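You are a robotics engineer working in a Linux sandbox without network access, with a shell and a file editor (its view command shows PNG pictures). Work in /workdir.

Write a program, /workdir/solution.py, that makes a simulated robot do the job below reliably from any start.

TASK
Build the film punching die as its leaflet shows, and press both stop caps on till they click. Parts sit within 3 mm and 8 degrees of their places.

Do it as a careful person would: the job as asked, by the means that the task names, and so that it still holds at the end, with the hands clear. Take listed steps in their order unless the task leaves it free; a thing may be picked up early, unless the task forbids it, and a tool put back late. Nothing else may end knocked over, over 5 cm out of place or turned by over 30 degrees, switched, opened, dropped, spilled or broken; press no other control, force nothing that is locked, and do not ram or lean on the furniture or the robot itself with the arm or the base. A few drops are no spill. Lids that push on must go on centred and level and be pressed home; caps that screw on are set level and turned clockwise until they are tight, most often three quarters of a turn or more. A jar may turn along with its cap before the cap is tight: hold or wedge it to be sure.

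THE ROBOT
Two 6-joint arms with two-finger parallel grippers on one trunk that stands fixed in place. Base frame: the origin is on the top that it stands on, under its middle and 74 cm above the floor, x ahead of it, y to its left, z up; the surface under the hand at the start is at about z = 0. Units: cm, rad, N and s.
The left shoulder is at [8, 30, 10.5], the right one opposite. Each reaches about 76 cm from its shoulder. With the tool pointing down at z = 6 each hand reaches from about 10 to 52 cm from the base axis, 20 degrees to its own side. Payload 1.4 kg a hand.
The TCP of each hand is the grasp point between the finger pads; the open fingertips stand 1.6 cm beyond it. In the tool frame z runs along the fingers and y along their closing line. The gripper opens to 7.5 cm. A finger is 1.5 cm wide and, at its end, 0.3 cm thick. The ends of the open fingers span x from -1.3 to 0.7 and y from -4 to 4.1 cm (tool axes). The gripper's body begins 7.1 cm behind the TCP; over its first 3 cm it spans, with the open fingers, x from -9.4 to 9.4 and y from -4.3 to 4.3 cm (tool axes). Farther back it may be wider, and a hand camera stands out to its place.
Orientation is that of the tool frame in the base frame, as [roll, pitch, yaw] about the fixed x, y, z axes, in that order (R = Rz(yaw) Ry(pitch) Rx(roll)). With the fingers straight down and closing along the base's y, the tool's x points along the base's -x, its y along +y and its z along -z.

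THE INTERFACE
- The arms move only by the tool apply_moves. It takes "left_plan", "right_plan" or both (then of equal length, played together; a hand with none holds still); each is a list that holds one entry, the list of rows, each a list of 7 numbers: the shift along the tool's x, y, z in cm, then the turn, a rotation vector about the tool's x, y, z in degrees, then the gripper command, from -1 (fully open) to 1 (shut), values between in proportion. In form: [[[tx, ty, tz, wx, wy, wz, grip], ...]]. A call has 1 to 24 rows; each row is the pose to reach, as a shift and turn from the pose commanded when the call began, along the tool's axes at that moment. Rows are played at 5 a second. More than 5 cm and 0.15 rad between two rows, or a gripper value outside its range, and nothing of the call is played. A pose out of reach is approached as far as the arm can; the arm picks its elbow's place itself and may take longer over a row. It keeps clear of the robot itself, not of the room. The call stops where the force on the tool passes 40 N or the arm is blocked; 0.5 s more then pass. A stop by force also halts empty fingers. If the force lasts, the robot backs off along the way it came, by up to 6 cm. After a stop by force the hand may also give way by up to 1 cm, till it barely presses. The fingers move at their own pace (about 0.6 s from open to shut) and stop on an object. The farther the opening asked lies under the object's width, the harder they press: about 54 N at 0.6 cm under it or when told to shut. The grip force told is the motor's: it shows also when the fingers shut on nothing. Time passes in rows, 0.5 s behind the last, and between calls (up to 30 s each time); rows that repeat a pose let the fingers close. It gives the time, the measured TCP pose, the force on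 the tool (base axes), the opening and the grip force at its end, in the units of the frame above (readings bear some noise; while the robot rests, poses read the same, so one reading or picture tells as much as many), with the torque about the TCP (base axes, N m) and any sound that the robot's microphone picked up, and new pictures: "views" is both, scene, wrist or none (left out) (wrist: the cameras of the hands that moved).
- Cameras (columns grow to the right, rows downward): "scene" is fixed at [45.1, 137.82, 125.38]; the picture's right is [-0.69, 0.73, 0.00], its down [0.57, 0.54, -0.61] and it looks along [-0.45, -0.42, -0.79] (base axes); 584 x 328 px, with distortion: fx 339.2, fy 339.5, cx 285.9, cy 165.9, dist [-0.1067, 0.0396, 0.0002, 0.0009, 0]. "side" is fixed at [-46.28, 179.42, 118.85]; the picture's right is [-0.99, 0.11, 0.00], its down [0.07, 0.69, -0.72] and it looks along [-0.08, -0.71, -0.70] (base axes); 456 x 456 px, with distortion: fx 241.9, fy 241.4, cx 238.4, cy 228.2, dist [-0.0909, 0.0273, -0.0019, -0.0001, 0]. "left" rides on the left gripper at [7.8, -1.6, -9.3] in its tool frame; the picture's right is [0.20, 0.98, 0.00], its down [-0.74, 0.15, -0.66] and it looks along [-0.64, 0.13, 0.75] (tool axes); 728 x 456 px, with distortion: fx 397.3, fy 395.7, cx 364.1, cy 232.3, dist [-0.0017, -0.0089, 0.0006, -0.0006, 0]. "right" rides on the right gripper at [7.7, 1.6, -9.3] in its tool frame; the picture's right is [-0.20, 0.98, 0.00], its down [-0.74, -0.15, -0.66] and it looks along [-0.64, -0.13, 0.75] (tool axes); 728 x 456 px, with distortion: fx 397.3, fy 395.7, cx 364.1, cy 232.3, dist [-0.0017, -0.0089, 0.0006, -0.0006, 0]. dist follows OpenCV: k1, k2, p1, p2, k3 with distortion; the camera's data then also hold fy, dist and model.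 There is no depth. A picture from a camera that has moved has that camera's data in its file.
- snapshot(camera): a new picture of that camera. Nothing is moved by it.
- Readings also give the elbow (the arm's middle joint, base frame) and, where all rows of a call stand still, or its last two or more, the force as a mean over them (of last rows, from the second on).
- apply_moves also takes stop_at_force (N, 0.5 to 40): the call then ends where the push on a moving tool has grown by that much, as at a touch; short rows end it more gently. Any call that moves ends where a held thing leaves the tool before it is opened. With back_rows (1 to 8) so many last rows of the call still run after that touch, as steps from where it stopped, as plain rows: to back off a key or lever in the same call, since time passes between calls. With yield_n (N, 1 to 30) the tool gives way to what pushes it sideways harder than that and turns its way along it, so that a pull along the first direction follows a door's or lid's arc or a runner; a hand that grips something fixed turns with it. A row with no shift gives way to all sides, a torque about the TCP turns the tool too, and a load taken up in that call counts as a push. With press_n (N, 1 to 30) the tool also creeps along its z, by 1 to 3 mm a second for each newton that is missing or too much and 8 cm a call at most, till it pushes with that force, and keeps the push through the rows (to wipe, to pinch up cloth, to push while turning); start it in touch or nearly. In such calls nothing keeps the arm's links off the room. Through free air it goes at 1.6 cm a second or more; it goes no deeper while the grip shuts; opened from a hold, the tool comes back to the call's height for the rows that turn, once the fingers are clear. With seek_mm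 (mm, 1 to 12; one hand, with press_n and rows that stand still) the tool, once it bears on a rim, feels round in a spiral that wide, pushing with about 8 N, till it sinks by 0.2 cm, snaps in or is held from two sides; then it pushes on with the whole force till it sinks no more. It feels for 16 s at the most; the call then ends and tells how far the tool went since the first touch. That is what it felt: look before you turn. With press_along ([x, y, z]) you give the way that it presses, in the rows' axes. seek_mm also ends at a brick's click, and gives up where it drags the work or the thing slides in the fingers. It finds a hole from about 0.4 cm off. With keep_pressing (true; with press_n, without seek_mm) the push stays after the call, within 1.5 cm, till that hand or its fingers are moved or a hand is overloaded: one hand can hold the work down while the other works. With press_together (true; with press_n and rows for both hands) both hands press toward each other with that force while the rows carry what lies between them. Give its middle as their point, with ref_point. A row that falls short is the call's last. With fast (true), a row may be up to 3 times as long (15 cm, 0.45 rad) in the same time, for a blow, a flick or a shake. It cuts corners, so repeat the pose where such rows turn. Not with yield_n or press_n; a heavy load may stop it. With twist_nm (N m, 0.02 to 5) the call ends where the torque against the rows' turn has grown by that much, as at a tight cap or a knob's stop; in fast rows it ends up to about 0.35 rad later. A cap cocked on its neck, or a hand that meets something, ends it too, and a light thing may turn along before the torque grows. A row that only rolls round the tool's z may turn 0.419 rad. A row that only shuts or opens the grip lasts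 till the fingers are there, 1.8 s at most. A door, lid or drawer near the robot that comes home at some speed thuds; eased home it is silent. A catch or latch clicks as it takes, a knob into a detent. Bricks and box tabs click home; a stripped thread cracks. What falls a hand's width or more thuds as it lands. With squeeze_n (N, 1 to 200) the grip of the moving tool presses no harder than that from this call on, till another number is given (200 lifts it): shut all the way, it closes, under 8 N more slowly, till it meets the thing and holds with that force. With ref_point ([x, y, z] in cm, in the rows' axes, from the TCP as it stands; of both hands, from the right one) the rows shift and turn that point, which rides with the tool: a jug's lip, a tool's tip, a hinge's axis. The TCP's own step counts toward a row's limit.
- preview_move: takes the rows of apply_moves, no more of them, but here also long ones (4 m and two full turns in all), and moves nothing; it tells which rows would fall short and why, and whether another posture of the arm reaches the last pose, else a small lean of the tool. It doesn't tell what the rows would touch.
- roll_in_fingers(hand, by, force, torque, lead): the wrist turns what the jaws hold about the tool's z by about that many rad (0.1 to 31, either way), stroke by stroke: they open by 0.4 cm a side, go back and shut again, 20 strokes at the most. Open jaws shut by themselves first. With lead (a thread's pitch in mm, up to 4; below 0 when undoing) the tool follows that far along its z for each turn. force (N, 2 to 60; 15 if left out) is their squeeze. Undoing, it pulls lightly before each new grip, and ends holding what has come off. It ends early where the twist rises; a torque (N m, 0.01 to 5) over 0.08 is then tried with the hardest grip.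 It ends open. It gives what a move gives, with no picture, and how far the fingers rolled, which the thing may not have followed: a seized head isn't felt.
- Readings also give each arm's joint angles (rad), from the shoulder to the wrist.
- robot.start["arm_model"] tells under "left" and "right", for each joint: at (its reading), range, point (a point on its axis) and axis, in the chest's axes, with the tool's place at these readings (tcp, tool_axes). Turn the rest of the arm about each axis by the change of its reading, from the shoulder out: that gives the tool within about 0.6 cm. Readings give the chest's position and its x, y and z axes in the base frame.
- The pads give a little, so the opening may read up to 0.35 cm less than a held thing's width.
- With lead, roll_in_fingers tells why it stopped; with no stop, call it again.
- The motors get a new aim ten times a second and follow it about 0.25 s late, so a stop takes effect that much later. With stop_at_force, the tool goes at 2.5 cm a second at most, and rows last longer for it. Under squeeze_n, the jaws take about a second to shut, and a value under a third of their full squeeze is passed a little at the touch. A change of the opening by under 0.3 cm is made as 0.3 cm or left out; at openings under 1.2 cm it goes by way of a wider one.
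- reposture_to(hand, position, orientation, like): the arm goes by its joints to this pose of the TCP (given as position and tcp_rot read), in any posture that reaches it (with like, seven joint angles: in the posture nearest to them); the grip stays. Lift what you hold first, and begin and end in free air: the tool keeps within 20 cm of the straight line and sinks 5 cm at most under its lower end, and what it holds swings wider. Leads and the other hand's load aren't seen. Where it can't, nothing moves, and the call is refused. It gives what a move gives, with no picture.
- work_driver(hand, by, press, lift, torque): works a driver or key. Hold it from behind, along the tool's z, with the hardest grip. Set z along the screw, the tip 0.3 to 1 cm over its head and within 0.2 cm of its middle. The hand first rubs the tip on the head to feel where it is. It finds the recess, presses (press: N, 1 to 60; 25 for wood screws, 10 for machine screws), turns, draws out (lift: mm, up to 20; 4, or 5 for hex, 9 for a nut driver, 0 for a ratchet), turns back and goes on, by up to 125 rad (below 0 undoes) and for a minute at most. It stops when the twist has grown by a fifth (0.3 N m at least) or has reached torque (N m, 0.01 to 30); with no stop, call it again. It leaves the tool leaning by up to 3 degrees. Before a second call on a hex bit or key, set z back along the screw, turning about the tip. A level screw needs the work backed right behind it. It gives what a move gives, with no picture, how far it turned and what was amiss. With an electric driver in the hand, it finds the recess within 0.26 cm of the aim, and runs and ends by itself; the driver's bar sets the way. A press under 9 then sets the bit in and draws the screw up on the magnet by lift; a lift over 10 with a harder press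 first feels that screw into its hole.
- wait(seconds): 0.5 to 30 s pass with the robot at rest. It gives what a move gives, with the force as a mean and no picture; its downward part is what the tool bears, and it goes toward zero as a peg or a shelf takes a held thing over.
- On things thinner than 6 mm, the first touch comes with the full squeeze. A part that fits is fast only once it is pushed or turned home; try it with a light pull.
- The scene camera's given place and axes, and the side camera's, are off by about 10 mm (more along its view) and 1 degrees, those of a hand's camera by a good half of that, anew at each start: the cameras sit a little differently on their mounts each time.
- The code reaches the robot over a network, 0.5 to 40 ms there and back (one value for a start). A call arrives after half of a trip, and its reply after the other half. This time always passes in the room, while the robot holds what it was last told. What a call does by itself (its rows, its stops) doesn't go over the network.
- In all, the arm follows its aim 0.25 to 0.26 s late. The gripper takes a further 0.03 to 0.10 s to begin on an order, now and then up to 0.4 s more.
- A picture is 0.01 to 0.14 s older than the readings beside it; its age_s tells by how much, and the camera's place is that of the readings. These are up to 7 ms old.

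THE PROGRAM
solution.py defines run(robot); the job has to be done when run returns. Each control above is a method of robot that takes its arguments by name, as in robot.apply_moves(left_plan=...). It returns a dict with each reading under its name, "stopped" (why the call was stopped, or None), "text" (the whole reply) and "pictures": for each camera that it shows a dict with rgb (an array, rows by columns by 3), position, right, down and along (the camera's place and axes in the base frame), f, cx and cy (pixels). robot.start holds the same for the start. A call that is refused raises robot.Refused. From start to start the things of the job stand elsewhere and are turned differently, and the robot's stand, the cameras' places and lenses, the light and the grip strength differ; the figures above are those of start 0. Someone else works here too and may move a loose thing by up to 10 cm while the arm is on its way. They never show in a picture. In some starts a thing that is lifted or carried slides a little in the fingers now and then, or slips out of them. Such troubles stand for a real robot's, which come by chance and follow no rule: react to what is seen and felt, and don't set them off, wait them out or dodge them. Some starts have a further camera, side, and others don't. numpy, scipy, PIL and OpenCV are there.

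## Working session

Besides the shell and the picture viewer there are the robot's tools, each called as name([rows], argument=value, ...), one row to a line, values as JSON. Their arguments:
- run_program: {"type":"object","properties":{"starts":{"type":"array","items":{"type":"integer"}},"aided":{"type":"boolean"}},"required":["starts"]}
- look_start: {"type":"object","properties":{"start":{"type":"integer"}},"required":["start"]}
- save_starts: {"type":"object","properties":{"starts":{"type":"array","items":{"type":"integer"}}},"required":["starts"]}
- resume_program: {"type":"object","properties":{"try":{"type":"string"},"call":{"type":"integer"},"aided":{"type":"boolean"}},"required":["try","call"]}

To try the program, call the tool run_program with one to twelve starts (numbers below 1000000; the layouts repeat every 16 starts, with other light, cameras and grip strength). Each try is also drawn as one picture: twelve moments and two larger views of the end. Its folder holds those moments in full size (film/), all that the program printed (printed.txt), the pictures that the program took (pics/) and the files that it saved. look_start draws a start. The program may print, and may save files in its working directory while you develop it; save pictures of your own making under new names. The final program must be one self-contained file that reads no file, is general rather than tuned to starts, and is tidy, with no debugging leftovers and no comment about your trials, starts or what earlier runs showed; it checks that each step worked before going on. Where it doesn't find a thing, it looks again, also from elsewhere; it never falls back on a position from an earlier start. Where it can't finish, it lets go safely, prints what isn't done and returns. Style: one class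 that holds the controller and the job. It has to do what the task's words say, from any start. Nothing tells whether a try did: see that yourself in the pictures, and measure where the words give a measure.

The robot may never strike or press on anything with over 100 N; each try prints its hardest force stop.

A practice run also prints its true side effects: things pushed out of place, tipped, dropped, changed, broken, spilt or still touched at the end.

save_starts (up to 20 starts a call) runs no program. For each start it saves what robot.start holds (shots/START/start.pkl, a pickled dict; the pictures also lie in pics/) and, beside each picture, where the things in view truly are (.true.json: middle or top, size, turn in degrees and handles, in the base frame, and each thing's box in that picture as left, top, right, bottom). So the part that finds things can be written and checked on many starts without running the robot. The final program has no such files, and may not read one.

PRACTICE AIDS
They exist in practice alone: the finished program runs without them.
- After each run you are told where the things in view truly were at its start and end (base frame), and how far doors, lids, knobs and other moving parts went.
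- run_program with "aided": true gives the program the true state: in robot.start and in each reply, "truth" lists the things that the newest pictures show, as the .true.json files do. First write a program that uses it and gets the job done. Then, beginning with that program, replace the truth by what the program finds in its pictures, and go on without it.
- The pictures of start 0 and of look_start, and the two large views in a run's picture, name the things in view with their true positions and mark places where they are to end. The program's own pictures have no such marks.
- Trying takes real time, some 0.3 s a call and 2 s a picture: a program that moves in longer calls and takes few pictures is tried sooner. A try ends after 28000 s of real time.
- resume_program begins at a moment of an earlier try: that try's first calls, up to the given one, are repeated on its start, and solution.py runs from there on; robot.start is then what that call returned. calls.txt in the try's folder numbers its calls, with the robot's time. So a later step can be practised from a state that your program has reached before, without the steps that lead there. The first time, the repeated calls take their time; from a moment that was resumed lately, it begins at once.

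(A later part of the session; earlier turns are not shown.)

```bash
cd /workdir && wc -l src/*.py && cat src/a_head.py src/b_shapes.py
```

```text
   66 src/a_head.py
  289 src/b_shapes.py
  189 src/c_vision.py
  133 src/d_arm.py
   45 src/d_grasps.py
  352 src/e_control.py
  170 src/f_plan.py
  320 src/g_job.py
 1564 total
"""Builds the film punching die: dowels, die plate, guide plate, punches, springs, top plate, caps.

All measuring is done with the hand cameras, by fitting the edges of part models to the pictures.
The same fits calibrate the arms, whose readings are some degrees off. Units: cm, rad, N.
"""
import re
from types import SimpleNamespace as Bag

import cv2
import numpy as np
from numpy.linalg import inv
from scipy.optimize import least_squares
from scipy.spatial import ConvexHull
from scipy.spatial.transform import Rotation

HANDS = ("left", "right")
UP = np.array([0.0, 0.0, 1.0])
DEG = np.pi / 180


# ---------------------------------------------------------------- frames

def frame(turn=(0, 0, 0), place=(0, 0, 0)):
    """A 4 x 4 pose from a rotation vector or matrix and a position."""
    pose = np.eye(4)
    turn = np.asarray(turn, float)
    pose[:3, :3] = turn if turn.ndim == 2 else cv2.Rodrigues(turn)[0]
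    pose[:3, 3] = place
    return pose


def flat(x, y, yaw=0.0, z=0.0):
    return frame((0, 0, yaw), (x, y, z))


def shift(x=0.0, y=0.0, z=0.0):
    return frame(place=(x, y, z))


def carry(pose, points):
    return np.asarray(points) @ pose[:3, :3].T + pose[:3, 3]


def turn_of(matrix):
    return Rotation.from_matrix(matrix.reshape(-1, 3, 3)).as_rotvec().reshape(matrix.shape[:-1])


def twist(pose):
    """Position and rotation vector of one pose or of many."""
    return np.concatenate([pose[..., :3, 3], turn_of(pose[..., :3, :3])], -1)


def untwist(x):
    return frame(x[3:], x[:3])


def yaw_of(pose):
    return np.arctan2(pose[1, 0], pose[0, 0])


def norm(v):
    return np.linalg.norm(v, axis=-1)


def unit(v):
    return v / (norm(v)[..., None] + 1e-12)


# ---------------------------------------------------------------- shapes
# A shape has sharp edges (sample points and directions), rods (cylinders along z of the rods' frame, whose
# outline depends on the eye) and convex solids (half-spaces) that hide things and stand in the way.

def new_shape():
    return Bag(points=np.zeros((0, 3)), ways=np.zeros((0, 3)), rods=[], rod_frame=np.eye(4), solids=[], corners=np.zeros((0, 3)))


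def moved(shape, pose):
    return Bag(points=carry(pose, shape.points), ways=shape.ways @ pose[:3, :3].T, rods=shape.rods, rod_frame=pose @ shape.rod_frame,
               solids=[planes @ inv(pose) for planes in shape.solids], corners=carry(pose, shape.corners))


def add_line(shape, a, b, gap=0.3):
    a, b = np.array(a, float), np.array(b, float)
    count = max(3, int(norm(b - a) / gap))
    along = np.arange(1, count + 1)[:, None] / (count + 1)
    shape.points = np.vstack([shape.points, a + along * (b - a)])
    shape.ways = np.vstack([shape.ways, np.tile(unit(b - a), (count, 1))])


def oblong(x, y, length, width):
    return np.array([(x + a * length / 2, y + b * width / 2) for a, b in ((-1, -1), (1, -1), (1, 1), (-1, 1))])


def circle(x, y, radius, count=16):
    angle = np.arange(count) * 2 * np.pi / count
    return np.c_[x + radius * np.cos(angle), y + radius * np.sin(angle)]


def add_outline(shape, outline, z, gap=0.25):
    for a, b in zip(outline, np.roll(outline, -1, 0)):
        add_line(shape, (*a, z), (*b, z), gap)


def add_ring(shape, x, y, radius, z, count=16):
    ring = circle(0, 0, 1, count)
    shape.points = np.vstack([shape.points, np.c_[ring * radius + (x, y), np.full(count, z)]])
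    shape.ways = np.vstack([shape.ways, np.c_[-ring[:, 1], ring[:, 0], np.zeros(count)]])


def add_solid(shape, corners):
    shape.solids.append(np.unique(ConvexHull(corners).equations.round(6), axis=0))
    shape.corners = np.vstack([shape.corners, corners])


def add_prism(shape, outline, low, high):
    add_solid(shape, np.array([(x, y, z) for x, y in outline for z in (low, high)]))


def add_block(shape, outline, low, high, gap, foot_gap=None):
    add_prism(shape, outline, low, high)
    add_outline(shape, outline, high, gap)
    if foot_gap:
        add_outline(shape, outline, low, foot_gap)


def add_rod(shape, x, y, radius, low, high, gap=0.2):
    shape.rods.append((x, y, radius, np.linspace(low, high, max(3, int((high - low) / gap)) + 2)[1:-1]))
    add_prism(shape, circle(x, y, radius), low, high)


BASE_TOP, PILLAR_TOP, PILLAR_Y, DOWEL_Y = 2.2, 8.5, 7.8, 5.0
RACK_TOP, RACK_DOWELS = 1.6, ((-2.6, 2.4), (-2.6, -2.4))
WINDOW_AT, SQUARE_AT, PILOT_AT = (1.95, -0.7), (-1.3, -0.2), (-3.3, 0.9)
PUNCH_TALL, SHANK = 3.3, 1.5


def base_shape():
    shape = new_shape()
    add_block(shape, oblong(0, 0, 8.4, 19.2), 0.6, BASE_TOP, 0.45)
    add_prism(shape, oblong(0, 0, 9.0, 19.8), 0, 0.6)
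    for side in (-1, 1):
        add_rod(shape, 0, side * PILLAR_Y, 0.6, BASE_TOP, PILLAR_TOP - 0.15, 0.45)
        add_ring(shape, 0, side * PILLAR_Y, 0.45, PILLAR_TOP)
        add_ring(shape, 0, side * DOWEL_Y, 0.42, BASE_TOP, 20)
        for x in (-3.2, 3.2):
            add_ring(shape, x, side * 8.4, 0.35, BASE_TOP + 0.03, 12)
    return shape


def rack_shape():
    shape = new_shape()
    add_block(shape, oblong(0, 0, 8.8, 13.2), 0, RACK_TOP, 0.45, 0.9)
    add_outline(shape, oblong(2.4, 4.2, 2.27, 2.66), RACK_TOP)
    add_outline(shape, oblong(2.4, -0.4, 1.16, 1.16), RACK_TOP)
    add_ring(shape, 2.4, -4.4, 0.375, RACK_TOP, 12)
    for y in (-5.6, 5.6):
        add_ring(shape, -3.4, y, 0.35, RACK_TOP + 0.03, 12)
    return shape


def plate_shape(thick):
    shape = new_shape()
    add_block(shape, oblong(0, 0, 12.0, 5.6), 0, thick, 0.4, 0.8)
    for x in (-DOWEL_Y, DOWEL_Y):
        add_ring(shape, x, 0, 0.43, thick)
    add_outline(shape, oblong(*WINDOW_AT, 2.56, 2.18), thick)
    add_outline(shape, oblong(*SQUARE_AT, 1.06, 1.06), thick, 0.2)
    add_ring(shape, *PILOT_AT, 0.32, thick, 12)
    return shape


def top_plate_shape():
    shape = new_shape()
    add_block(shape, oblong(0, 0, 18.4, 4.8), 0, 1.2, 0.45, 0.9)
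    for x in (-PILLAR_Y, PILLAR_Y):
        add_ring(shape, x, 0, 0.64, 1.2, 24)
    return shape


def dowel_shape():
    shape = new_shape()
    add_rod(shape, 0, 0, 0.4, 0.12, 3.88)
    for radius, z in ((0.28, 4.0), (0.4, 3.88), (0.4, 0.12)):
        add_ring(shape, 0, 0, radius, z)
    return shape


def block_punch_shape(length, width, pose=np.eye(4)):
    """Its sides mirror what is round them, so it is mostly the upper faces that count."""
    shape = new_shape()
    for inset, low, high in ((0.02, SHANK, PUNCH_TALL), (0.48, 0, SHANK)):
        corners = carry(pose, [(x, y, z) for x, y in oblong(0, 0, length - inset, width - inset) for z in (low, high)])
        low, high = corners.min(0), corners.max(0)
        add_block(shape, oblong(*(low + high)[:2] / 2, *(high - low)[:2]), low[2], high[2], 0.1, 0.3 if inset > 0.1 else 0.6)
    return shape


def pilot_shape(gap=0.5):
    shape = new_shape()
    add_rod(shape, 0, 0, 0.65, SHANK, PUNCH_TALL - 0.12, gap)
    add_rod(shape, 0, 0, 0.28, 0, SHANK, gap)
    add_ring(shape, 0, 0, 0.53, PUNCH_TALL, 24)
    add_ring(shape, 0, 0, 0.65, PUNCH_TALL - 0.12, 32)
    add_ring(shape, 0, 0, 0.28, 0, 12)
    if gap < 0.5:
        add_ring(shape, 0, 0, 0.65, SHANK, 32)
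    return shape


def spring_shape():
    shape = new_shape()
    add_rod(shape, 0, 0, 1.05, 0.2, 3.5)
    add_ring(shape, 0, 0, 0.68, 3.6)
    add_ring(shape, 0, 0, 1.07, 3.5, 24)
    add_ring(shape, 0, 0, 1.05, 0.2, 24)
    return shape


def cap_shape():
    shape = new_shape()
    add_rod(shape, 0, 0, 1.0, 0, 1.47)
    add_prism(shape, circle(0, 0, 0.7), 1.47, 1.8)
    add_ring(shape, 0, 0, 0.7, 1.8, 12)
    add_ring(shape, 0, 0, 0.99, 1.47, 24)
    add_ring(shape, 0, 0, 0.99, 0, 32)
    add_ring(shape, 0, 0, 0.61, 0, 24)
    return shape


# Where the fingertips are seen to end, and where they touch.
TIP, TOUCH = 1.6, 2.0
# Cuts through a finger: height over its tip, front x, back x, thickness.
FINGER = np.array([(0.0, 0.7, -0.8, 0.174), (2.674, 0.728, -3.1, 0.638), (6.0, 0.763, -6.2, 2.012), (8.7, 0.8, -9.4, 3.1)])


def hand_shape(opening):
    """The gripper as something that hides things from its own camera, in the tool frame."""
    shape = new_shape()
    for side in (-1, 1):
        for cuts in (FINGER[:2], FINGER[1:]):
            add_solid(shape, np.array([(x, side * (opening / 2 + y), TIP - h) for h, front, back, thick in cuts
                                       for x in (front, back) for y in (-0.1, thick)]))
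    add_prism(shape, oblong(-4.2, 0, 10.6, 14), -10, -6.1)
    return shape


def finger_outline(opening):
    """The edges of the fingers that stand out against the background."""
    shape = new_shape()
    for side in (-1, 1):
        pad = side * opening / 2
        outer = [(front, pad + side * thick, TIP - h) for h, front, _, thick in FINGER]
        add_line(shape, outer[0], outer[1], 0.15)
        add_line(shape, outer[1], outer[2], 0.25)
        add_line(shape, (0.7, pad, TIP + 0.018), (0.7, pad + side * 0.2, TIP + 0.018))
        if opening > 5:
            add_line(shape, (-1.134, pad, TIP - 0.3), (-3.839, pad + side * 0.017, TIP - 4))
            add_line(shape, (0.6, pad - side * 0.1, TIP), (-0.5, pad - side * 0.1, TIP), 0.2)
    return shape


def edge_samples(shape, eye):
    points, ways, eye = [shape.points], [shape.ways], carry(inv(shape.rod_frame), eye)
    for x, y, radius, heights in shape.rods:
        toward = eye[:2] - (x, y)
        spread = np.arccos(min(1.0, radius / norm(toward)))
        for angle in np.arctan2(toward[1], toward[0]) + np.array([-spread, spread]):
            foot = np.array([x + radius * np.cos(angle), y + radius * np.sin(angle), 0])
            points.append(carry(shape.rod_frame, foot + heights[:, None] * UP))
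            ways.append(np.tile(shape.rod_frame[:3, 2], (len(heights), 1)))
    return np.vstack(points), np.vstack(ways)


def hidden(shape, pose, eye, points, margin=0.06):
    """Which of the points a shape, grown by a margin, hides from the eye."""
    back = inv(pose)
    eye, rays = carry(back, eye), (points - eye) @ pose[:3, :3]
    out = np.zeros(len(points), bool)
    for planes in shape.solids:
        slope = rays @ planes[:, :3].T
        cross = -(planes[:, :3] @ eye + planes[:, 3] - margin) / np.where(np.abs(slope) < 1e-9, 1e-9, slope)
        enter = np.where(slope <= -1e-9, cross, 0).max(1)
        leave = np.where(slope > -1e-9, cross, 1).min(1)
        out |= np.maximum(enter, 0) < np.minimum(leave, 1)
    return out


def gap_to(shape, pose, points):
    """How far the points lie outside a shape. Heights are known best, so a gap over it counts fourfold."""
    local = carry(inv(pose), points)
    weights = [1 + 3 * (planes[:, :3] @ pose[2, :3] > 0.9) for planes in shape.solids]
    return np.min([((local @ planes[:, :3].T + planes[:, 3]) * weight).max(-1) for planes, weight in zip(shape.solids, weights)], 0)


def hand_points(opening):
    """Points on the fingers and on the underside of the gripper and its camera, in the tool frame."""
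    points = [(x, y, -7.1) for x in np.linspace(-9.4, 1.5, 8) for y in np.linspace(-4.3, 4.3, 6)]
    points += [(x, y, z) for x, z in ((3, -8), (4.6, -8), (6.2, -8), (7.8, -7.8), (9.6, -9.0)) for y in np.linspace(-3, 3, 5)]
    for h in (TIP - TOUCH, 0, 0.5, 1.1, 1.8, 2.7, 3.6, 4.5, 5.5, 6.5):
        back, thick = -0.8 - 1.32 * max(h, 0), np.interp(h, FINGER[:, 0], FINGER[:, 3])
        points += [(x, side * (opening / 2 + y), TIP - h) for x in np.linspace(back, 0.7, 3 + int(1.3 * h)) for y in (-0.1, thick) for side in (-1, 1)]
    return np.array(points)


def kind(part, shape, colour, top, outline, turns):
    """What a thing looks like from above: its colour, the height and outline of its top, and in how
    many turns it looks alike (0: round)."""
    tall = max(top, shape.corners[:, 2].max())
    return Bag(part=part, shape=shape, colour=colour, top=top, tall=tall, outline=outline, turns=turns, own=np.eye(4), then=None)


BLOCKS = {"square punch": (1.5, 1.5), "window punch": (3.0, 2.6)}
KINDS = {name: kind(name, *looks) for name, *looks in (
    ("base", base_shape(), "pale", BASE_TOP, oblong(0, 0, 8.4, 19.2), 2),
    ("rack", rack_shape(), "pale", RACK_TOP, oblong(0, 0, 8.8, 13.2), 1),
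    ("dowel", dowel_shape(), "pale", 4.0, circle(0, 0, 0.4), 0),
    ("die plate", plate_shape(1.0), "dark", 1.0, oblong(0, 0, 12, 5.6), 1),
    ("guide plate", plate_shape(0.8), "yellow", 0.8, oblong(0, 0, 12, 5.6), 1),
    ("pilot punch", pilot_shape(), "pale", PUNCH_TALL, circle(0, 0, 0.65), 0),
    ("square punch", block_punch_shape(1.5, 1.5), "pale", PUNCH_TALL, oblong(0, 0, 1.5, 1.5), 4),
    ("window punch", block_punch_shape(3.0, 2.6), "pale", PUNCH_TALL, oblong(0, 0, 3.0, 2.6), 2),
    ("spring", spring_shape(), "yellow", 3.7, circle(0, 0, 1.05), 0),
    ("top plate", top_plate_shape(), "red", 1.2, oblong(0, 0, 18.4, 4.8), 2),
    ("cap", cap_shape(), "dark", 1.6, circle(0, 0, 1.0), 0))}


def fallen(part, quarters, yaw, turns, then):
    """A small part that has been yawed and then tipped over about y by quarter turns. One quarter turn
    back makes it the kind named by then. The part's own frame lies at the pose own."""
    upright = KINDS[part]
    width = np.ptp(upright.outline @ flat(0, 0, yaw)[:2, :2].T, axis=0)
    turn = frame((0, quarters * np.pi / 2, 0)) @ flat(0, 0, yaw)
    if quarters == 1:
        own, outline = shift(-upright.tall / 2, 0, width[0] / 2) @ turn, oblong(0, 0, upright.tall, width[1])
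        top = width[0] * (1 if upright.turns else 0.7)
    else:
        own, outline, top = shift(z=upright.tall) @ turn, oblong(0, 0, *width) if turns else upright.outline, upright.tall
    shape = block_punch_shape(*BLOCKS[part], own) if part in BLOCKS else moved(pilot_shape(0.15) if part == "pilot punch" else upright.shape, own)
    out = kind(part, shape, upright.colour, top, outline, turns)
    out.own, out.then = own, then
    return out


KINDS.update({f"{how} {part}": fallen(part, *rest) for how, part, *rest in (
    ("lying", "dowel", 1, 0, 2, "dowel"),
    ("lying", "spring", 1, 0, 2, "spring"),
    ("lying", "cap", 1, 0, 1, "cap"),
    ("lying", "pilot punch", 1, 0, 1, "pilot punch"),
    ("lying", "square punch", 1, 0, 1, "square punch"),
    ("lying", "window punch", 1, np.pi / 2, 1, "window punch"),
    ("edgewise", "window punch", 1, 0, 1, "window punch"),
    ("upturned", "cap", 2, 0, 0, "lying cap"),
    ("upturned", "pilot punch", 2, 0, 0, "lying pilot punch"),
    ("upturned", "square punch", 2, 0, 4, "lying square punch"),
    ("upturned", "window punch", 2, np.pi / 2, 2, "lying window punch"))})
```

```bash
cd /workdir && cat src/c_vision.py src/d_arm.py src/d_grasps.py
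```

```text
# ---------------------------------------------------------------- fitting edges

PEAKS = 4


def new_view(picture):
    """A picture without its lens distortion."""
    lens = np.array([(picture["f"], 0, picture["cx"]), (0, picture.get("fy", picture["f"]), picture["cy"]), (0, 0, 1)])
    maps = cv2.initUndistortRectifyMap(lens, np.array(picture.get("dist", np.zeros(5)), float), None, lens, picture["rgb"].shape[1::-1], cv2.CV_32FC1)
    axes = Rotation.from_matrix(np.array([picture["right"], picture["down"], picture["along"]]).T).as_matrix()
    return Bag(rgb=cv2.remap(picture["rgb"].astype(np.float32), *maps, cv2.INTER_CUBIC, borderMode=cv2.BORDER_REPLICATE), lens=lens,
               given=frame(axes, picture["position"]))


def project(view, camera, points):
    """Pixels of points, and whether they are in the picture."""
    local = (points - camera[:3, 3]) @ camera[:3, :3] @ view.lens.T
    pixels = local[..., :2] / np.maximum(local[..., 2:], 1e-3)
    return pixels, (local[..., 2] > 1) & (pixels > 4).all(-1) & (pixels < np.array(view.rgb.shape[1::-1]) - 5).all(-1)


def sample(image, pixels, how=cv2.INTER_LINEAR):
    return cv2.remap(image, pixels.astype(np.float32), None, how, borderMode=cv2.BORDER_REPLICATE)


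def in_sight(view, camera, points, blockers, owners=()):
    """Which points a camera sees past the blockers and past the shapes that the points belong to."""
    seen = project(view, camera, points)[1]
    for shapes, margin in ((blockers, 0.06), (owners, -0.02)):
        for shape, pose in shapes:
            seen[seen] = ~hidden(shape, pose, camera[:3, 3], points[seen], margin)
    return seen


def edge_profiles(view, camera, movers, blockers, origin, reach):
    """For each edge sample in sight: how a twist about origin shifts it across its edge, and the
    places and strengths of the picture's clearest edges along that line."""
    points, ways = [], []
    for shape, pose in movers:
        local = edge_samples(shape, carry(inv(pose), camera[:3, 3]))
        points.append(carry(pose, local[0]))
        ways.append(local[1] @ pose[:3, :3].T)
    points, ways = np.vstack(points), np.vstack(ways)
    seen = in_sight(view, camera, points, blockers, movers)
    points, ways = points[seen], ways[seen]
    steps = np.arange(-2 * reach - 4, 2 * reach + 5) * 0.5
    if not len(points):
        return np.zeros((0, 6)), np.zeros((0, PEAKS)), np.zeros((0, PEAKS))
    pixels = project(view, camera, points)[0]
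    slopes = np.stack([(project(view, camera, points + 0.01 * axis)[0] - pixels) / 0.01 for axis in np.eye(3)], -1)
    along = unit((slopes @ ways[:, :, None])[..., 0])
    across = np.c_[-along[:, 1], along[:, 0]]
    pull = (across[:, None] @ slopes)[:, 0]
    jacobian = np.c_[pull @ origin[:3, :3], np.cross(points - origin[:3, 3], pull) @ origin[:3, :3]]
    colour = sum(sample(view.rgb, (pixels + k * along)[:, None] + steps[:, None] * across[:, None], cv2.INTER_CUBIC) for k in (-1, 0, 1)) / 3
    slope = norm(colour[:, 4:] - colour[:, :-4] + colour[:, 3:-1] - colour[:, 1:-3]) / 3
    before, here, after = slope[:, :-2], slope[:, 1:-1], slope[:, 2:]
    contrast = here / (0.02 * norm(colour[:, 3:-3]) + 2.5)
    strength = np.where((here >= before) & (here > after), np.clip(np.log(contrast + 1e-3) / 2 + 0.25, 0, 1), 0)
    place = steps[3:-3] + 0.25 * np.clip((before - after) / np.minimum(before - 2 * here + after, -1e-6), -1, 1)
    best = np.argsort(-strength, 1)[:, :PEAKS]
    return jacobian, np.take_along_axis(place, best, 1), np.take_along_axis(strength, best, 1)


def fit(sights, origin, spread, seed=0):
    """Moves shapes together till their edges lie on those of the pictures.

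    sights are (view, camera pose, movers, blockers), the last two lists of (shape, pose); spread is how far
    the movers may be off (six standard deviations about origin). Gives the move, the twist x that it
    is, its information matrix, the count of edge samples and the share of them that found an edge.
    """
    random = np.random.default_rng(seed)
    prior = np.diag(1 / np.square(spread))
    x = np.zeros(6)

    def measure(reach):
        move = origin @ untwist(x) @ inv(origin)
        rows = [edge_profiles(view, camera, [(shape, move @ pose) for shape, pose in movers], blockers, move @ origin, reach)
                for view, camera, movers, blockers in sights]
        return [np.vstack(part) for part in zip(*rows)]

    def settle(starts, widths):
        """Runs all starts downhill at once on the edges found, and gives the best."""
        pairs = (jacobian[:, :, None] * jacobian[:, None]).reshape(-1, 36)
        for width in widths:
            miss = place - (starts @ jacobian.T)[..., None]
            match = strength * np.exp(-0.5 * np.square(miss / width))
            weight = match / (match.sum(-1, keepdims=True) + 0.15) / max(0.5, width) ** 2
            info = (weight.sum(-1) @ pairs).reshape(-1, 6, 6)
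            slope = (weight * miss).sum(-1) @ jacobian - (x + starts) @ prior
            starts = starts + np.linalg.solve(info + prior, slope[..., None])[..., 0]
        match = np.sqrt(strength) * np.exp(-0.5 * np.square((place - (starts @ jacobian.T)[..., None]) / 0.7))
        best = (match.max(-1).sum(-1) - 0.5 * np.square((x + starts) / spread).sum(-1)).argmax()
        return starts[best], info[best], np.minimum(1.4 * match[best].max(-1), 1).mean()

    failed = Bag(move=np.eye(4), x=np.zeros(6), info=np.zeros((6, 6)), count=0, share=0.0)
    jacobian = measure(2)[0]
    if len(jacobian) < 12:
        return failed
    scale = np.clip(np.sqrt(np.mean(np.square(jacobian * spread).sum(1))), 1, 25)
    for scale in (scale, max(1, scale / 3), 0):
        jacobian, place, strength = measure(int(2.5 * scale) + 4)
        if len(jacobian) < 12:
            return failed
        starts = np.zeros((60 if scale else 1, 6))
        if scale:
            cover = inv(prior + jacobian.T @ jacobian / (len(jacobian) * (1.5 * scale) ** 2))
            starts[1:] = random.standard_normal((len(starts) - 1, 6)) @ np.linalg.cholesky(cover).T
        step, info, share = settle(starts, np.geomspace(max(1.0, 0.45 * scale), 0.7, 7))
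        x = x + step
    return Bag(move=origin @ untwist(x) @ inv(origin), x=x, info=info, count=len(place), share=share)


# ---------------------------------------------------------------- finding things by their colour

COLOURS = ("bench", "pale", "dark", "yellow", "red", "other")


def bench_colour(views):
    logs = np.log(np.concatenate([cv2.blur(view.rgb, (3, 3))[:200:4, ::4].reshape(-1, 3) for view in views]).clip(0) + 8)
    blue = (logs[:, 2] - logs[:, 0] > 0.25) & (logs[:, 2] - logs[:, 1] > 0.05)
    return np.median(logs[blue] if blue.any() else logs, 0)


def colour_labels(view, bench, blockers):
    """For each pixel 1 + its index in COLOURS, or 0 where the blockers (in the camera's frame) hide it."""
    logs = np.log(np.maximum(cv2.GaussianBlur(view.rgb, (0, 0), 0.8), 0) + 8) - bench.astype(np.float32)
    red, green, blue = np.moveaxis(logs, -1, 0)
    warm, light = red - blue, logs.mean(-1)
    plain = (np.abs(warm) < 0.1) & (np.abs(light) < 0.6)
    light -= np.median(light[plain]) if plain.mean() > 0.05 else 0
    labels = np.select([red - green > 0.9, (warm > 1.1) & (green - blue > 0.55), (light < -1.1) | (light < -0.33) & (warm > 0.12),
                        (warm > 0.25) & (red - green > 0.08), (warm < 0.25) & (green - blue < 0.14)], [5, 4, 3, 2, 1], 6).astype(np.uint8)
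    rows, columns = np.mgrid[0:labels.shape[0]:4, 0:labels.shape[1]:4] + 1.5
    rays = 13 * np.c_[columns.ravel(), rows.ravel(), np.ones(rows.size)] @ inv(view.lens).T
    mask = np.any([hidden(shape, pose, np.zeros(3), 1.3 * rays) for shape, pose in blockers], 0).reshape(rows.shape).astype(np.uint8)
    labels[cv2.resize(cv2.dilate(mask, None), labels.shape[::-1], interpolation=cv2.INTER_NEAREST) > 0] = 0
    return labels


def new_grid(low, high, cell):
    return Bag(low=np.array(low, float), cell=cell, size=tuple(int(n) for n in np.subtract(high, low) / cell))


def from_above(view, camera, image, grid, z):
    """An image of a view laid onto a grid at height z (rows along y, columns along x)."""
    back = inv(camera)
    plane = np.array([(grid.cell, 0, grid.low[0]), (0, grid.cell, grid.low[1]), (0, 0, z), (0, 0, 1)])
    warp = view.lens @ back[:3] @ plane
    out = cv2.warpPerspective(image, warp, grid.size, flags=cv2.INTER_LINEAR | cv2.WARP_INVERSE_MAP)
    depth = warp[2, 0] * np.arange(grid.size[0]) + warp[2, 1] * np.arange(grid.size[1])[:, None] + warp[2, 2]
    out[(depth < 1) | (depth > 60)] = 0
    return out


def colour_map(sights, colour, grid, z, glare=0.0):
    """From 1, where all views that see a cell show this colour, to -1; 0 where none sees it.
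    Glare makes any colour pale, so pale may be given a part of a vote."""
    worth = np.zeros((len(COLOURS) + 1, 2), np.float32)
    worth[1:, 1], worth[COLOURS.index("pale") + 1, 0], worth[COLOURS.index(colour) + 1, 0] = 1, glare, 1
    total = sum(from_above(view, camera, worth[view.labels], grid, z) for view, camera in sights)
    return (2 * total[..., 0] - total[..., 1]) / np.maximum(total[..., 1], 1)


def find_outline(chart, grid, outline, turns, most=4, least=0.9):
    """Where an outline covers a patch of a colour map and no more: (score up to 2, x, y, yaw), best first."""
    radius = norm(outline).max()
    half = int((radius + 1) / grid.cell) + 1
    rim = cv2.getStructuringElement(cv2.MORPH_ELLIPSE, (2 * max(2, int(0.5 / grid.cell)) + 1,) * 2)
    span = np.pi / 2 if turns == 4 else np.pi
    yaws = np.linspace(0, span, int(span * min(radius / 0.2, 10)), endpoint=False) if turns else [0.0]
    best, angle = np.full(chart.shape, -2, np.float32), np.zeros(chart.shape)
    for yaw in yaws:
        inside = np.zeros((2 * half + 1,) * 2, np.uint8)
        corners = outline @ flat(0, 0, yaw)[:2, :2].T / grid.cell
        corners -= 0.4 * unit(corners)
        cv2.fillConvexPoly(inside, np.rint((corners + half) * 16).astype(np.int32), 1, shift=4)
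        ring = cv2.dilate(inside, rim) - inside
        score = cv2.filter2D(chart, -1, inside / inside.sum() - ring / ring.sum(), borderType=cv2.BORDER_CONSTANT)
        angle[score > best] = yaw
        best = np.maximum(best, score)
    found = []
    while len(found) < most and best.max() > least:
        row, column = np.unravel_index(best.argmax(), best.shape)
        found.append((best[row, column], *(grid.low + grid.cell * np.array([column, row])), angle[row, column]))
        cv2.circle(best, (int(column), int(row)), int(0.8 * radius / grid.cell) + 2, -2, -1)
    return found


# ---------------------------------------------------------------- arm model

JOINTS = [0, 1, 3, 4, 5, 6]
# An arm's errors: each joint's offset, its sag for each N m, and a twist of the hand on its flange.
USUAL_ERRORS = np.r_[np.zeros(6), np.array([0, 0.15, 0.15, 0.8, 0.8, 0]) * DEG, np.zeros(6)]
ERROR_SPREAD = np.r_[np.full(6, 2.5 * DEG), np.array([0.01, 0.15, 0.15, 0.5, 0.5, 0.01]) * DEG, np.full(3, 0.3), np.full(3, 0.3 * DEG)]
JOINT_PLAY = np.array([0.1, 0.1, 0.1, 0.15, 0.15, 0.15]) * DEG


def new_arm(start, hand):
    model, chest = start["arm_model"][hand], np.array(start["chest position"])
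    axes = unit(np.array(model["axis"])[JOINTS])
    low, high = np.array(model["range"])[JOINTS].T
    tool = frame(Rotation.from_matrix(np.array(model["tool_axes"]).T).as_matrix(), np.array(model["tcp"]) + chest)
    return Bag(zero=np.array(model["at"])[JOINTS], low=low, high=high, axes=axes, points=np.array(model["point"])[JOINTS] + chest,
               crosses=np.cross(np.eye(3), axes[:, None]), tool=tool, errors=USUAL_ERRORS.copy())


def forward(arm, joints):
    """Tool pose, joint axes and points on them, for one set of joint angles or for many."""
    joints = np.asarray(joints, float)
    turn = np.broadcast_to(np.eye(3), joints.shape[:-1] + (3, 3))
    place, axes, points = np.zeros(joints.shape[:-1] + (3,)), [], []
    for k in range(6):
        axes.append(turn @ arm.axes[k])
        points.append(turn @ arm.points[k] + place)
        angle = (joints[..., k] - arm.zero[k])[..., None, None]
        turn = turn @ (np.eye(3) + np.sin(angle) * arm.crosses[k] + (1 - np.cos(angle)) * arm.crosses[k] @ arm.crosses[k])
        place = points[-1] - turn @ arm.points[k]
    pose = np.zeros(joints.shape[:-1] + (4, 4))
    pose[..., :3, :3], pose[..., :3, 3], pose[..., 3, 3] = turn, place, 1
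    return pose @ arm.tool, np.stack(axes, -2), np.stack(points, -2)


def inverse(arm, goal, joints=None, low=None, high=None):
    """Joint angles for one tool pose or for many, and how far each stays off (cm)."""
    low, high = (arm.low, arm.high) if low is None else (low, high)
    if joints is None:
        heading = np.arctan2(goal[..., 1, 3] - arm.points[0, 1], goal[..., 0, 3] - arm.points[0, 0])
        roll = (heading - np.arctan2(goal[..., 1, 1], goal[..., 0, 1]) + np.pi / 2 + np.pi) % (2 * np.pi) - np.pi
        joints = np.zeros(heading.shape + (6,)) + (0, 0.5, 1.6, 1.0, 1.57, 0)
        joints[..., 0], joints[..., 5] = heading * arm.axes[0, 2], np.clip(-roll * np.sign(arm.axes[5, 2]), -2, 2)
    joints = np.zeros(goal.shape[:-2] + (6,)) + joints
    for _ in range(25):
        pose, axes, points = forward(arm, joints)
        turn = turn_of(goal[..., :3, :3] @ np.swapaxes(pose[..., :3, :3], -1, -2))
        miss = np.concatenate([goal[..., :3, 3] - pose[..., :3, 3], 20 * turn], -1)
        if norm(miss).max() < 1e-3:
            break
        slopes = np.concatenate([np.cross(axes, pose[..., None, :3, 3] - points), 20 * axes], -1)
        step = np.linalg.solve(slopes @ np.swapaxes(slopes, -1, -2) + np.eye(6), slopes @ miss[..., None])[..., 0]
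        joints = np.clip(joints + step / np.maximum(1, np.abs(step).max(-1, keepdims=True) / 0.4), low, high)
    return joints, norm(miss)


def gravity(arm, joints):
    """About the torques (N m) that the arm's own weight puts on its joints."""
    pose, axes, points = forward(arm, joints)
    middles = (points[..., 1:5, :] + points[..., 2:, :]) / 2
    centres = np.concatenate([middles, (pose @ (-3.0, 0, -10, 1))[..., None, :3]], -2)
    weights = np.triu(np.ones((6, 6)))[:, 1:] * (14.7, 9.8, 4.4, 3.9, 7.8)
    levers = weights @ centres - weights.sum(1)[:, None] * points
    return (np.cross(levers, -UP) * axes).sum(-1) / 100


def true_tool(arm, joints, errors=None, torques=None):
    """Where the tool is when the joints read so."""
    errors = arm.errors if errors is None else errors
    torques = gravity(arm, joints) if torques is None else torques
    return forward(arm, joints + errors[:6] + errors[6:12] * torques)[0] @ untwist(errors[12:])


def joints_for(arm, goal, joints=None):
    """What the joints must read for the tool to be at one pose or many, and how far it stays off."""
    bias = arm.errors[:6] + arm.errors[6:12] * gravity(arm, arm.zero if joints is None else joints)
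    goal = goal @ inv(untwist(arm.errors[12:]))
    true, miss = inverse(arm, goal, None if joints is None else joints + bias, arm.low + bias - 0.02, arm.high + bias + 0.02)
    joints = true - arm.errors[:6] - arm.errors[6:12] * gravity(arm, true - bias)
    return joints, miss + 30 * np.maximum(0, np.maximum(arm.low - joints, joints - arm.high).max(-1))


def play_about(arm, joints, origin):
    """Covariance of the twist about origin that the joints' play causes."""
    _, axes, points = forward(arm, joints)
    effect = np.c_[np.cross(axes, origin[:3, 3] - points) @ origin[:3, :3], axes @ origin[:3, :3]] * JOINT_PLAY[:, None]
    return effect.T @ effect + np.diag(np.square([0.02] * 3 + [0.03 * DEG] * 3))


def new_sighting(arm, view, camera, mark, pose, info):
    """A mark's pose as one picture shows it, with its weights."""
    cover = inv(info + np.diag(1 / np.square([3, 3, 3, 0.3, 0.3, 0.3]))) + play_about(arm, view.joints, pose)
    return Bag(hand=view.hand, joints=view.joints, torques=gravity(arm, view.joints), mark=mark, seen=inv(camera) @ pose,
               weights=inv(np.linalg.cholesky(cover)), miss=0.0)


def calibrate(arms, sightings):
    """Fits the arms' errors and the places of the marks (things that lie flat) to all sightings."""
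    marks = list({id(s.mark): s.mark for s in sightings}.values())
    index = {id(mark): k for k, mark in enumerate(marks)}
    size = len(USUAL_ERRORS)
    groups = []
    for k, hand in enumerate(HANDS):
        own = [s for s in sightings if s.hand == hand]
        if own:
            groups.append(Bag(arm=arms[hand], own=own, span=slice(k * size, (k + 1) * size), marks=[index[id(s.mark)] for s in own],
                              **{name: np.array([getattr(s, name) for s in own]) for name in ("joints", "torques", "seen", "weights")}))

    def misses(x):
        poses = np.array([flat(*place) for place in x[2 * size:].reshape(-1, 3)])
        seen = [true_tool(g.arm, g.joints, x[g.span], g.torques) @ g.arm.mount @ g.seen for g in groups]
        return np.vstack([(g.weights @ twist(inv(pose) @ poses[g.marks])[..., None])[..., 0] for g, pose in zip(groups, seen)])

    x = np.concatenate([arms[hand].errors for hand in HANDS] + [(*mark.pose[:2, 3], yaw_of(mark.pose)) for mark in marks])
    usual = np.r_[USUAL_ERRORS, USUAL_ERRORS, x[2 * size:]]
    prior = np.diag(1 / np.square(np.r_[ERROR_SPREAD, ERROR_SPREAD, np.full(3 * len(marks), 30.0)]))
    for _ in range(12):
        miss = misses(x)
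        slopes = np.stack([(misses(x + 1e-5 * way) - miss).ravel() / 1e-5 for way in np.eye(len(x))], 1)
        scale = max(4.0, 1.5 * np.median(norm(miss)))
        weight = np.repeat(1 / (1 + np.square(norm(miss) / scale)), 6)
        normal = slopes.T @ (slopes * weight[:, None]) + prior
        step = np.linalg.solve(normal, prior @ (usual - x) - slopes.T @ (weight * miss.ravel()))
        x = x + step
        if step @ normal @ step < 0.5:
            break
    for sighting, miss in zip([s for g in groups for s in g.own], norm(misses(x))):
        sighting.miss = miss
    for g in groups:
        g.arm.errors = x[g.span]
    for mark, place in zip(marks, x[2 * size:].reshape(-1, 3)):
        mark.pose = flat(*place)


# ---------------------------------------------------------------- grasps and seats

DOWN = frame((0, np.pi, 0))
OVER_PARTS = 4.7
PITCHES = (0.0, 0.17, -0.17, 0.35, -0.35, 0.55, -0.55)


def grasps_of(name, height, squeeze, push):
    """All ways to take a standing part from above, with the fingertips at a height over its foot."""
    kind = KINDS[name]
    size = np.ptp(kind.outline, axis=0)
    long = size[0] > 7
    yaws = np.arange(0, 360, 180 if long else 90 if kind.turns else 15) * DEG
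    ways = np.array([(yaw, pitch, slide) for yaw in yaws for pitch in PITCHES for slide in ((0, -2.5, 2.5) if long else (0,))])
    poses = np.array([flat(0, 0, yaw, height + 0.75 * abs(np.sin(pitch))) @ shift(slide - 0.6 * np.tan(pitch))
                      @ frame((0, -pitch, 0)) @ DOWN @ shift(z=-TOUCH) for yaw, pitch, slide in ways])
    apart = (ways[:, None, 0] - ways[:, 0]) * kind.turns / (2 * np.pi)
    alike = (np.abs(ways[:, None, 1:] - ways[:, 1:]).max(-1) < 1e-6) & (np.abs(apart - np.rint(apart)) < 1e-6)
    return Bag(poses=poses, widths=np.where(np.abs(np.sin(ways[:, 0])) > 0.9, *size), costs=np.abs(ways[:, 1]) * (3 + 3 * (ways[:, 1] > 0) * (not long)) + 0.4 * np.abs(ways[:, 2]),
               alike=alike, height=height, squeeze=squeeze, push=push)


# For each part: the height of the fingertips over its foot, the squeeze, and the push that takes it home.
GRASPS = {name: grasps_of(name, *how) for name, *how in (
    ("dowel", RACK_TOP + 0.25, 200, 20), ("die plate", 0.15, 200, 12), ("guide plate", 0.15, 200, 12),
    ("pilot punch", SHANK + 0.35, 200, 12), ("square punch", SHANK + 0.35, 200, 12), ("window punch", SHANK + 0.35, 200, 12),
    ("spring", 1.8, 20, 10), ("top plate", 0.15, 200, 10), ("cap", 0.3, 40, 20))}
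PLATE_SEAT = flat(0, 0, -np.pi / 2)
# The leaflet's steps: the part, its seat in the base's frame, and how far over the seat it meets its guide.
STEPS = (
    ("dowel", flat(0, DOWEL_Y, 0, 0.8), 1.4),
    ("dowel", flat(0, -DOWEL_Y, 0, 0.8), 1.4),
    ("die plate", PLATE_SEAT @ shift(z=BASE_TOP), 2.6),
    ("guide plate", PLATE_SEAT @ shift(z=BASE_TOP + 1.0), 1.6),
    ("pilot punch", PLATE_SEAT @ shift(*PILOT_AT, 4.0 - SHANK), SHANK),
    ("square punch", PLATE_SEAT @ shift(*SQUARE_AT, 4.0 - SHANK), SHANK),
    ("window punch", PLATE_SEAT @ shift(*WINDOW_AT, 4.0 - SHANK), SHANK),
    ("spring", flat(0, PILLAR_Y, 0, BASE_TOP), PILLAR_TOP - BASE_TOP),
    ("spring", flat(0, -PILLAR_Y, 0, BASE_TOP), PILLAR_TOP - BASE_TOP),
    ("top plate", PLATE_SEAT @ shift(z=6.0), PILLAR_TOP - 6.0),
    ("cap", flat(0, PILLAR_Y, 0, 7.3), PILLAR_TOP - 7.3),
    ("cap", flat(0, -PILLAR_Y, 0, 7.3), PILLAR_TOP - 7.3),
)
```

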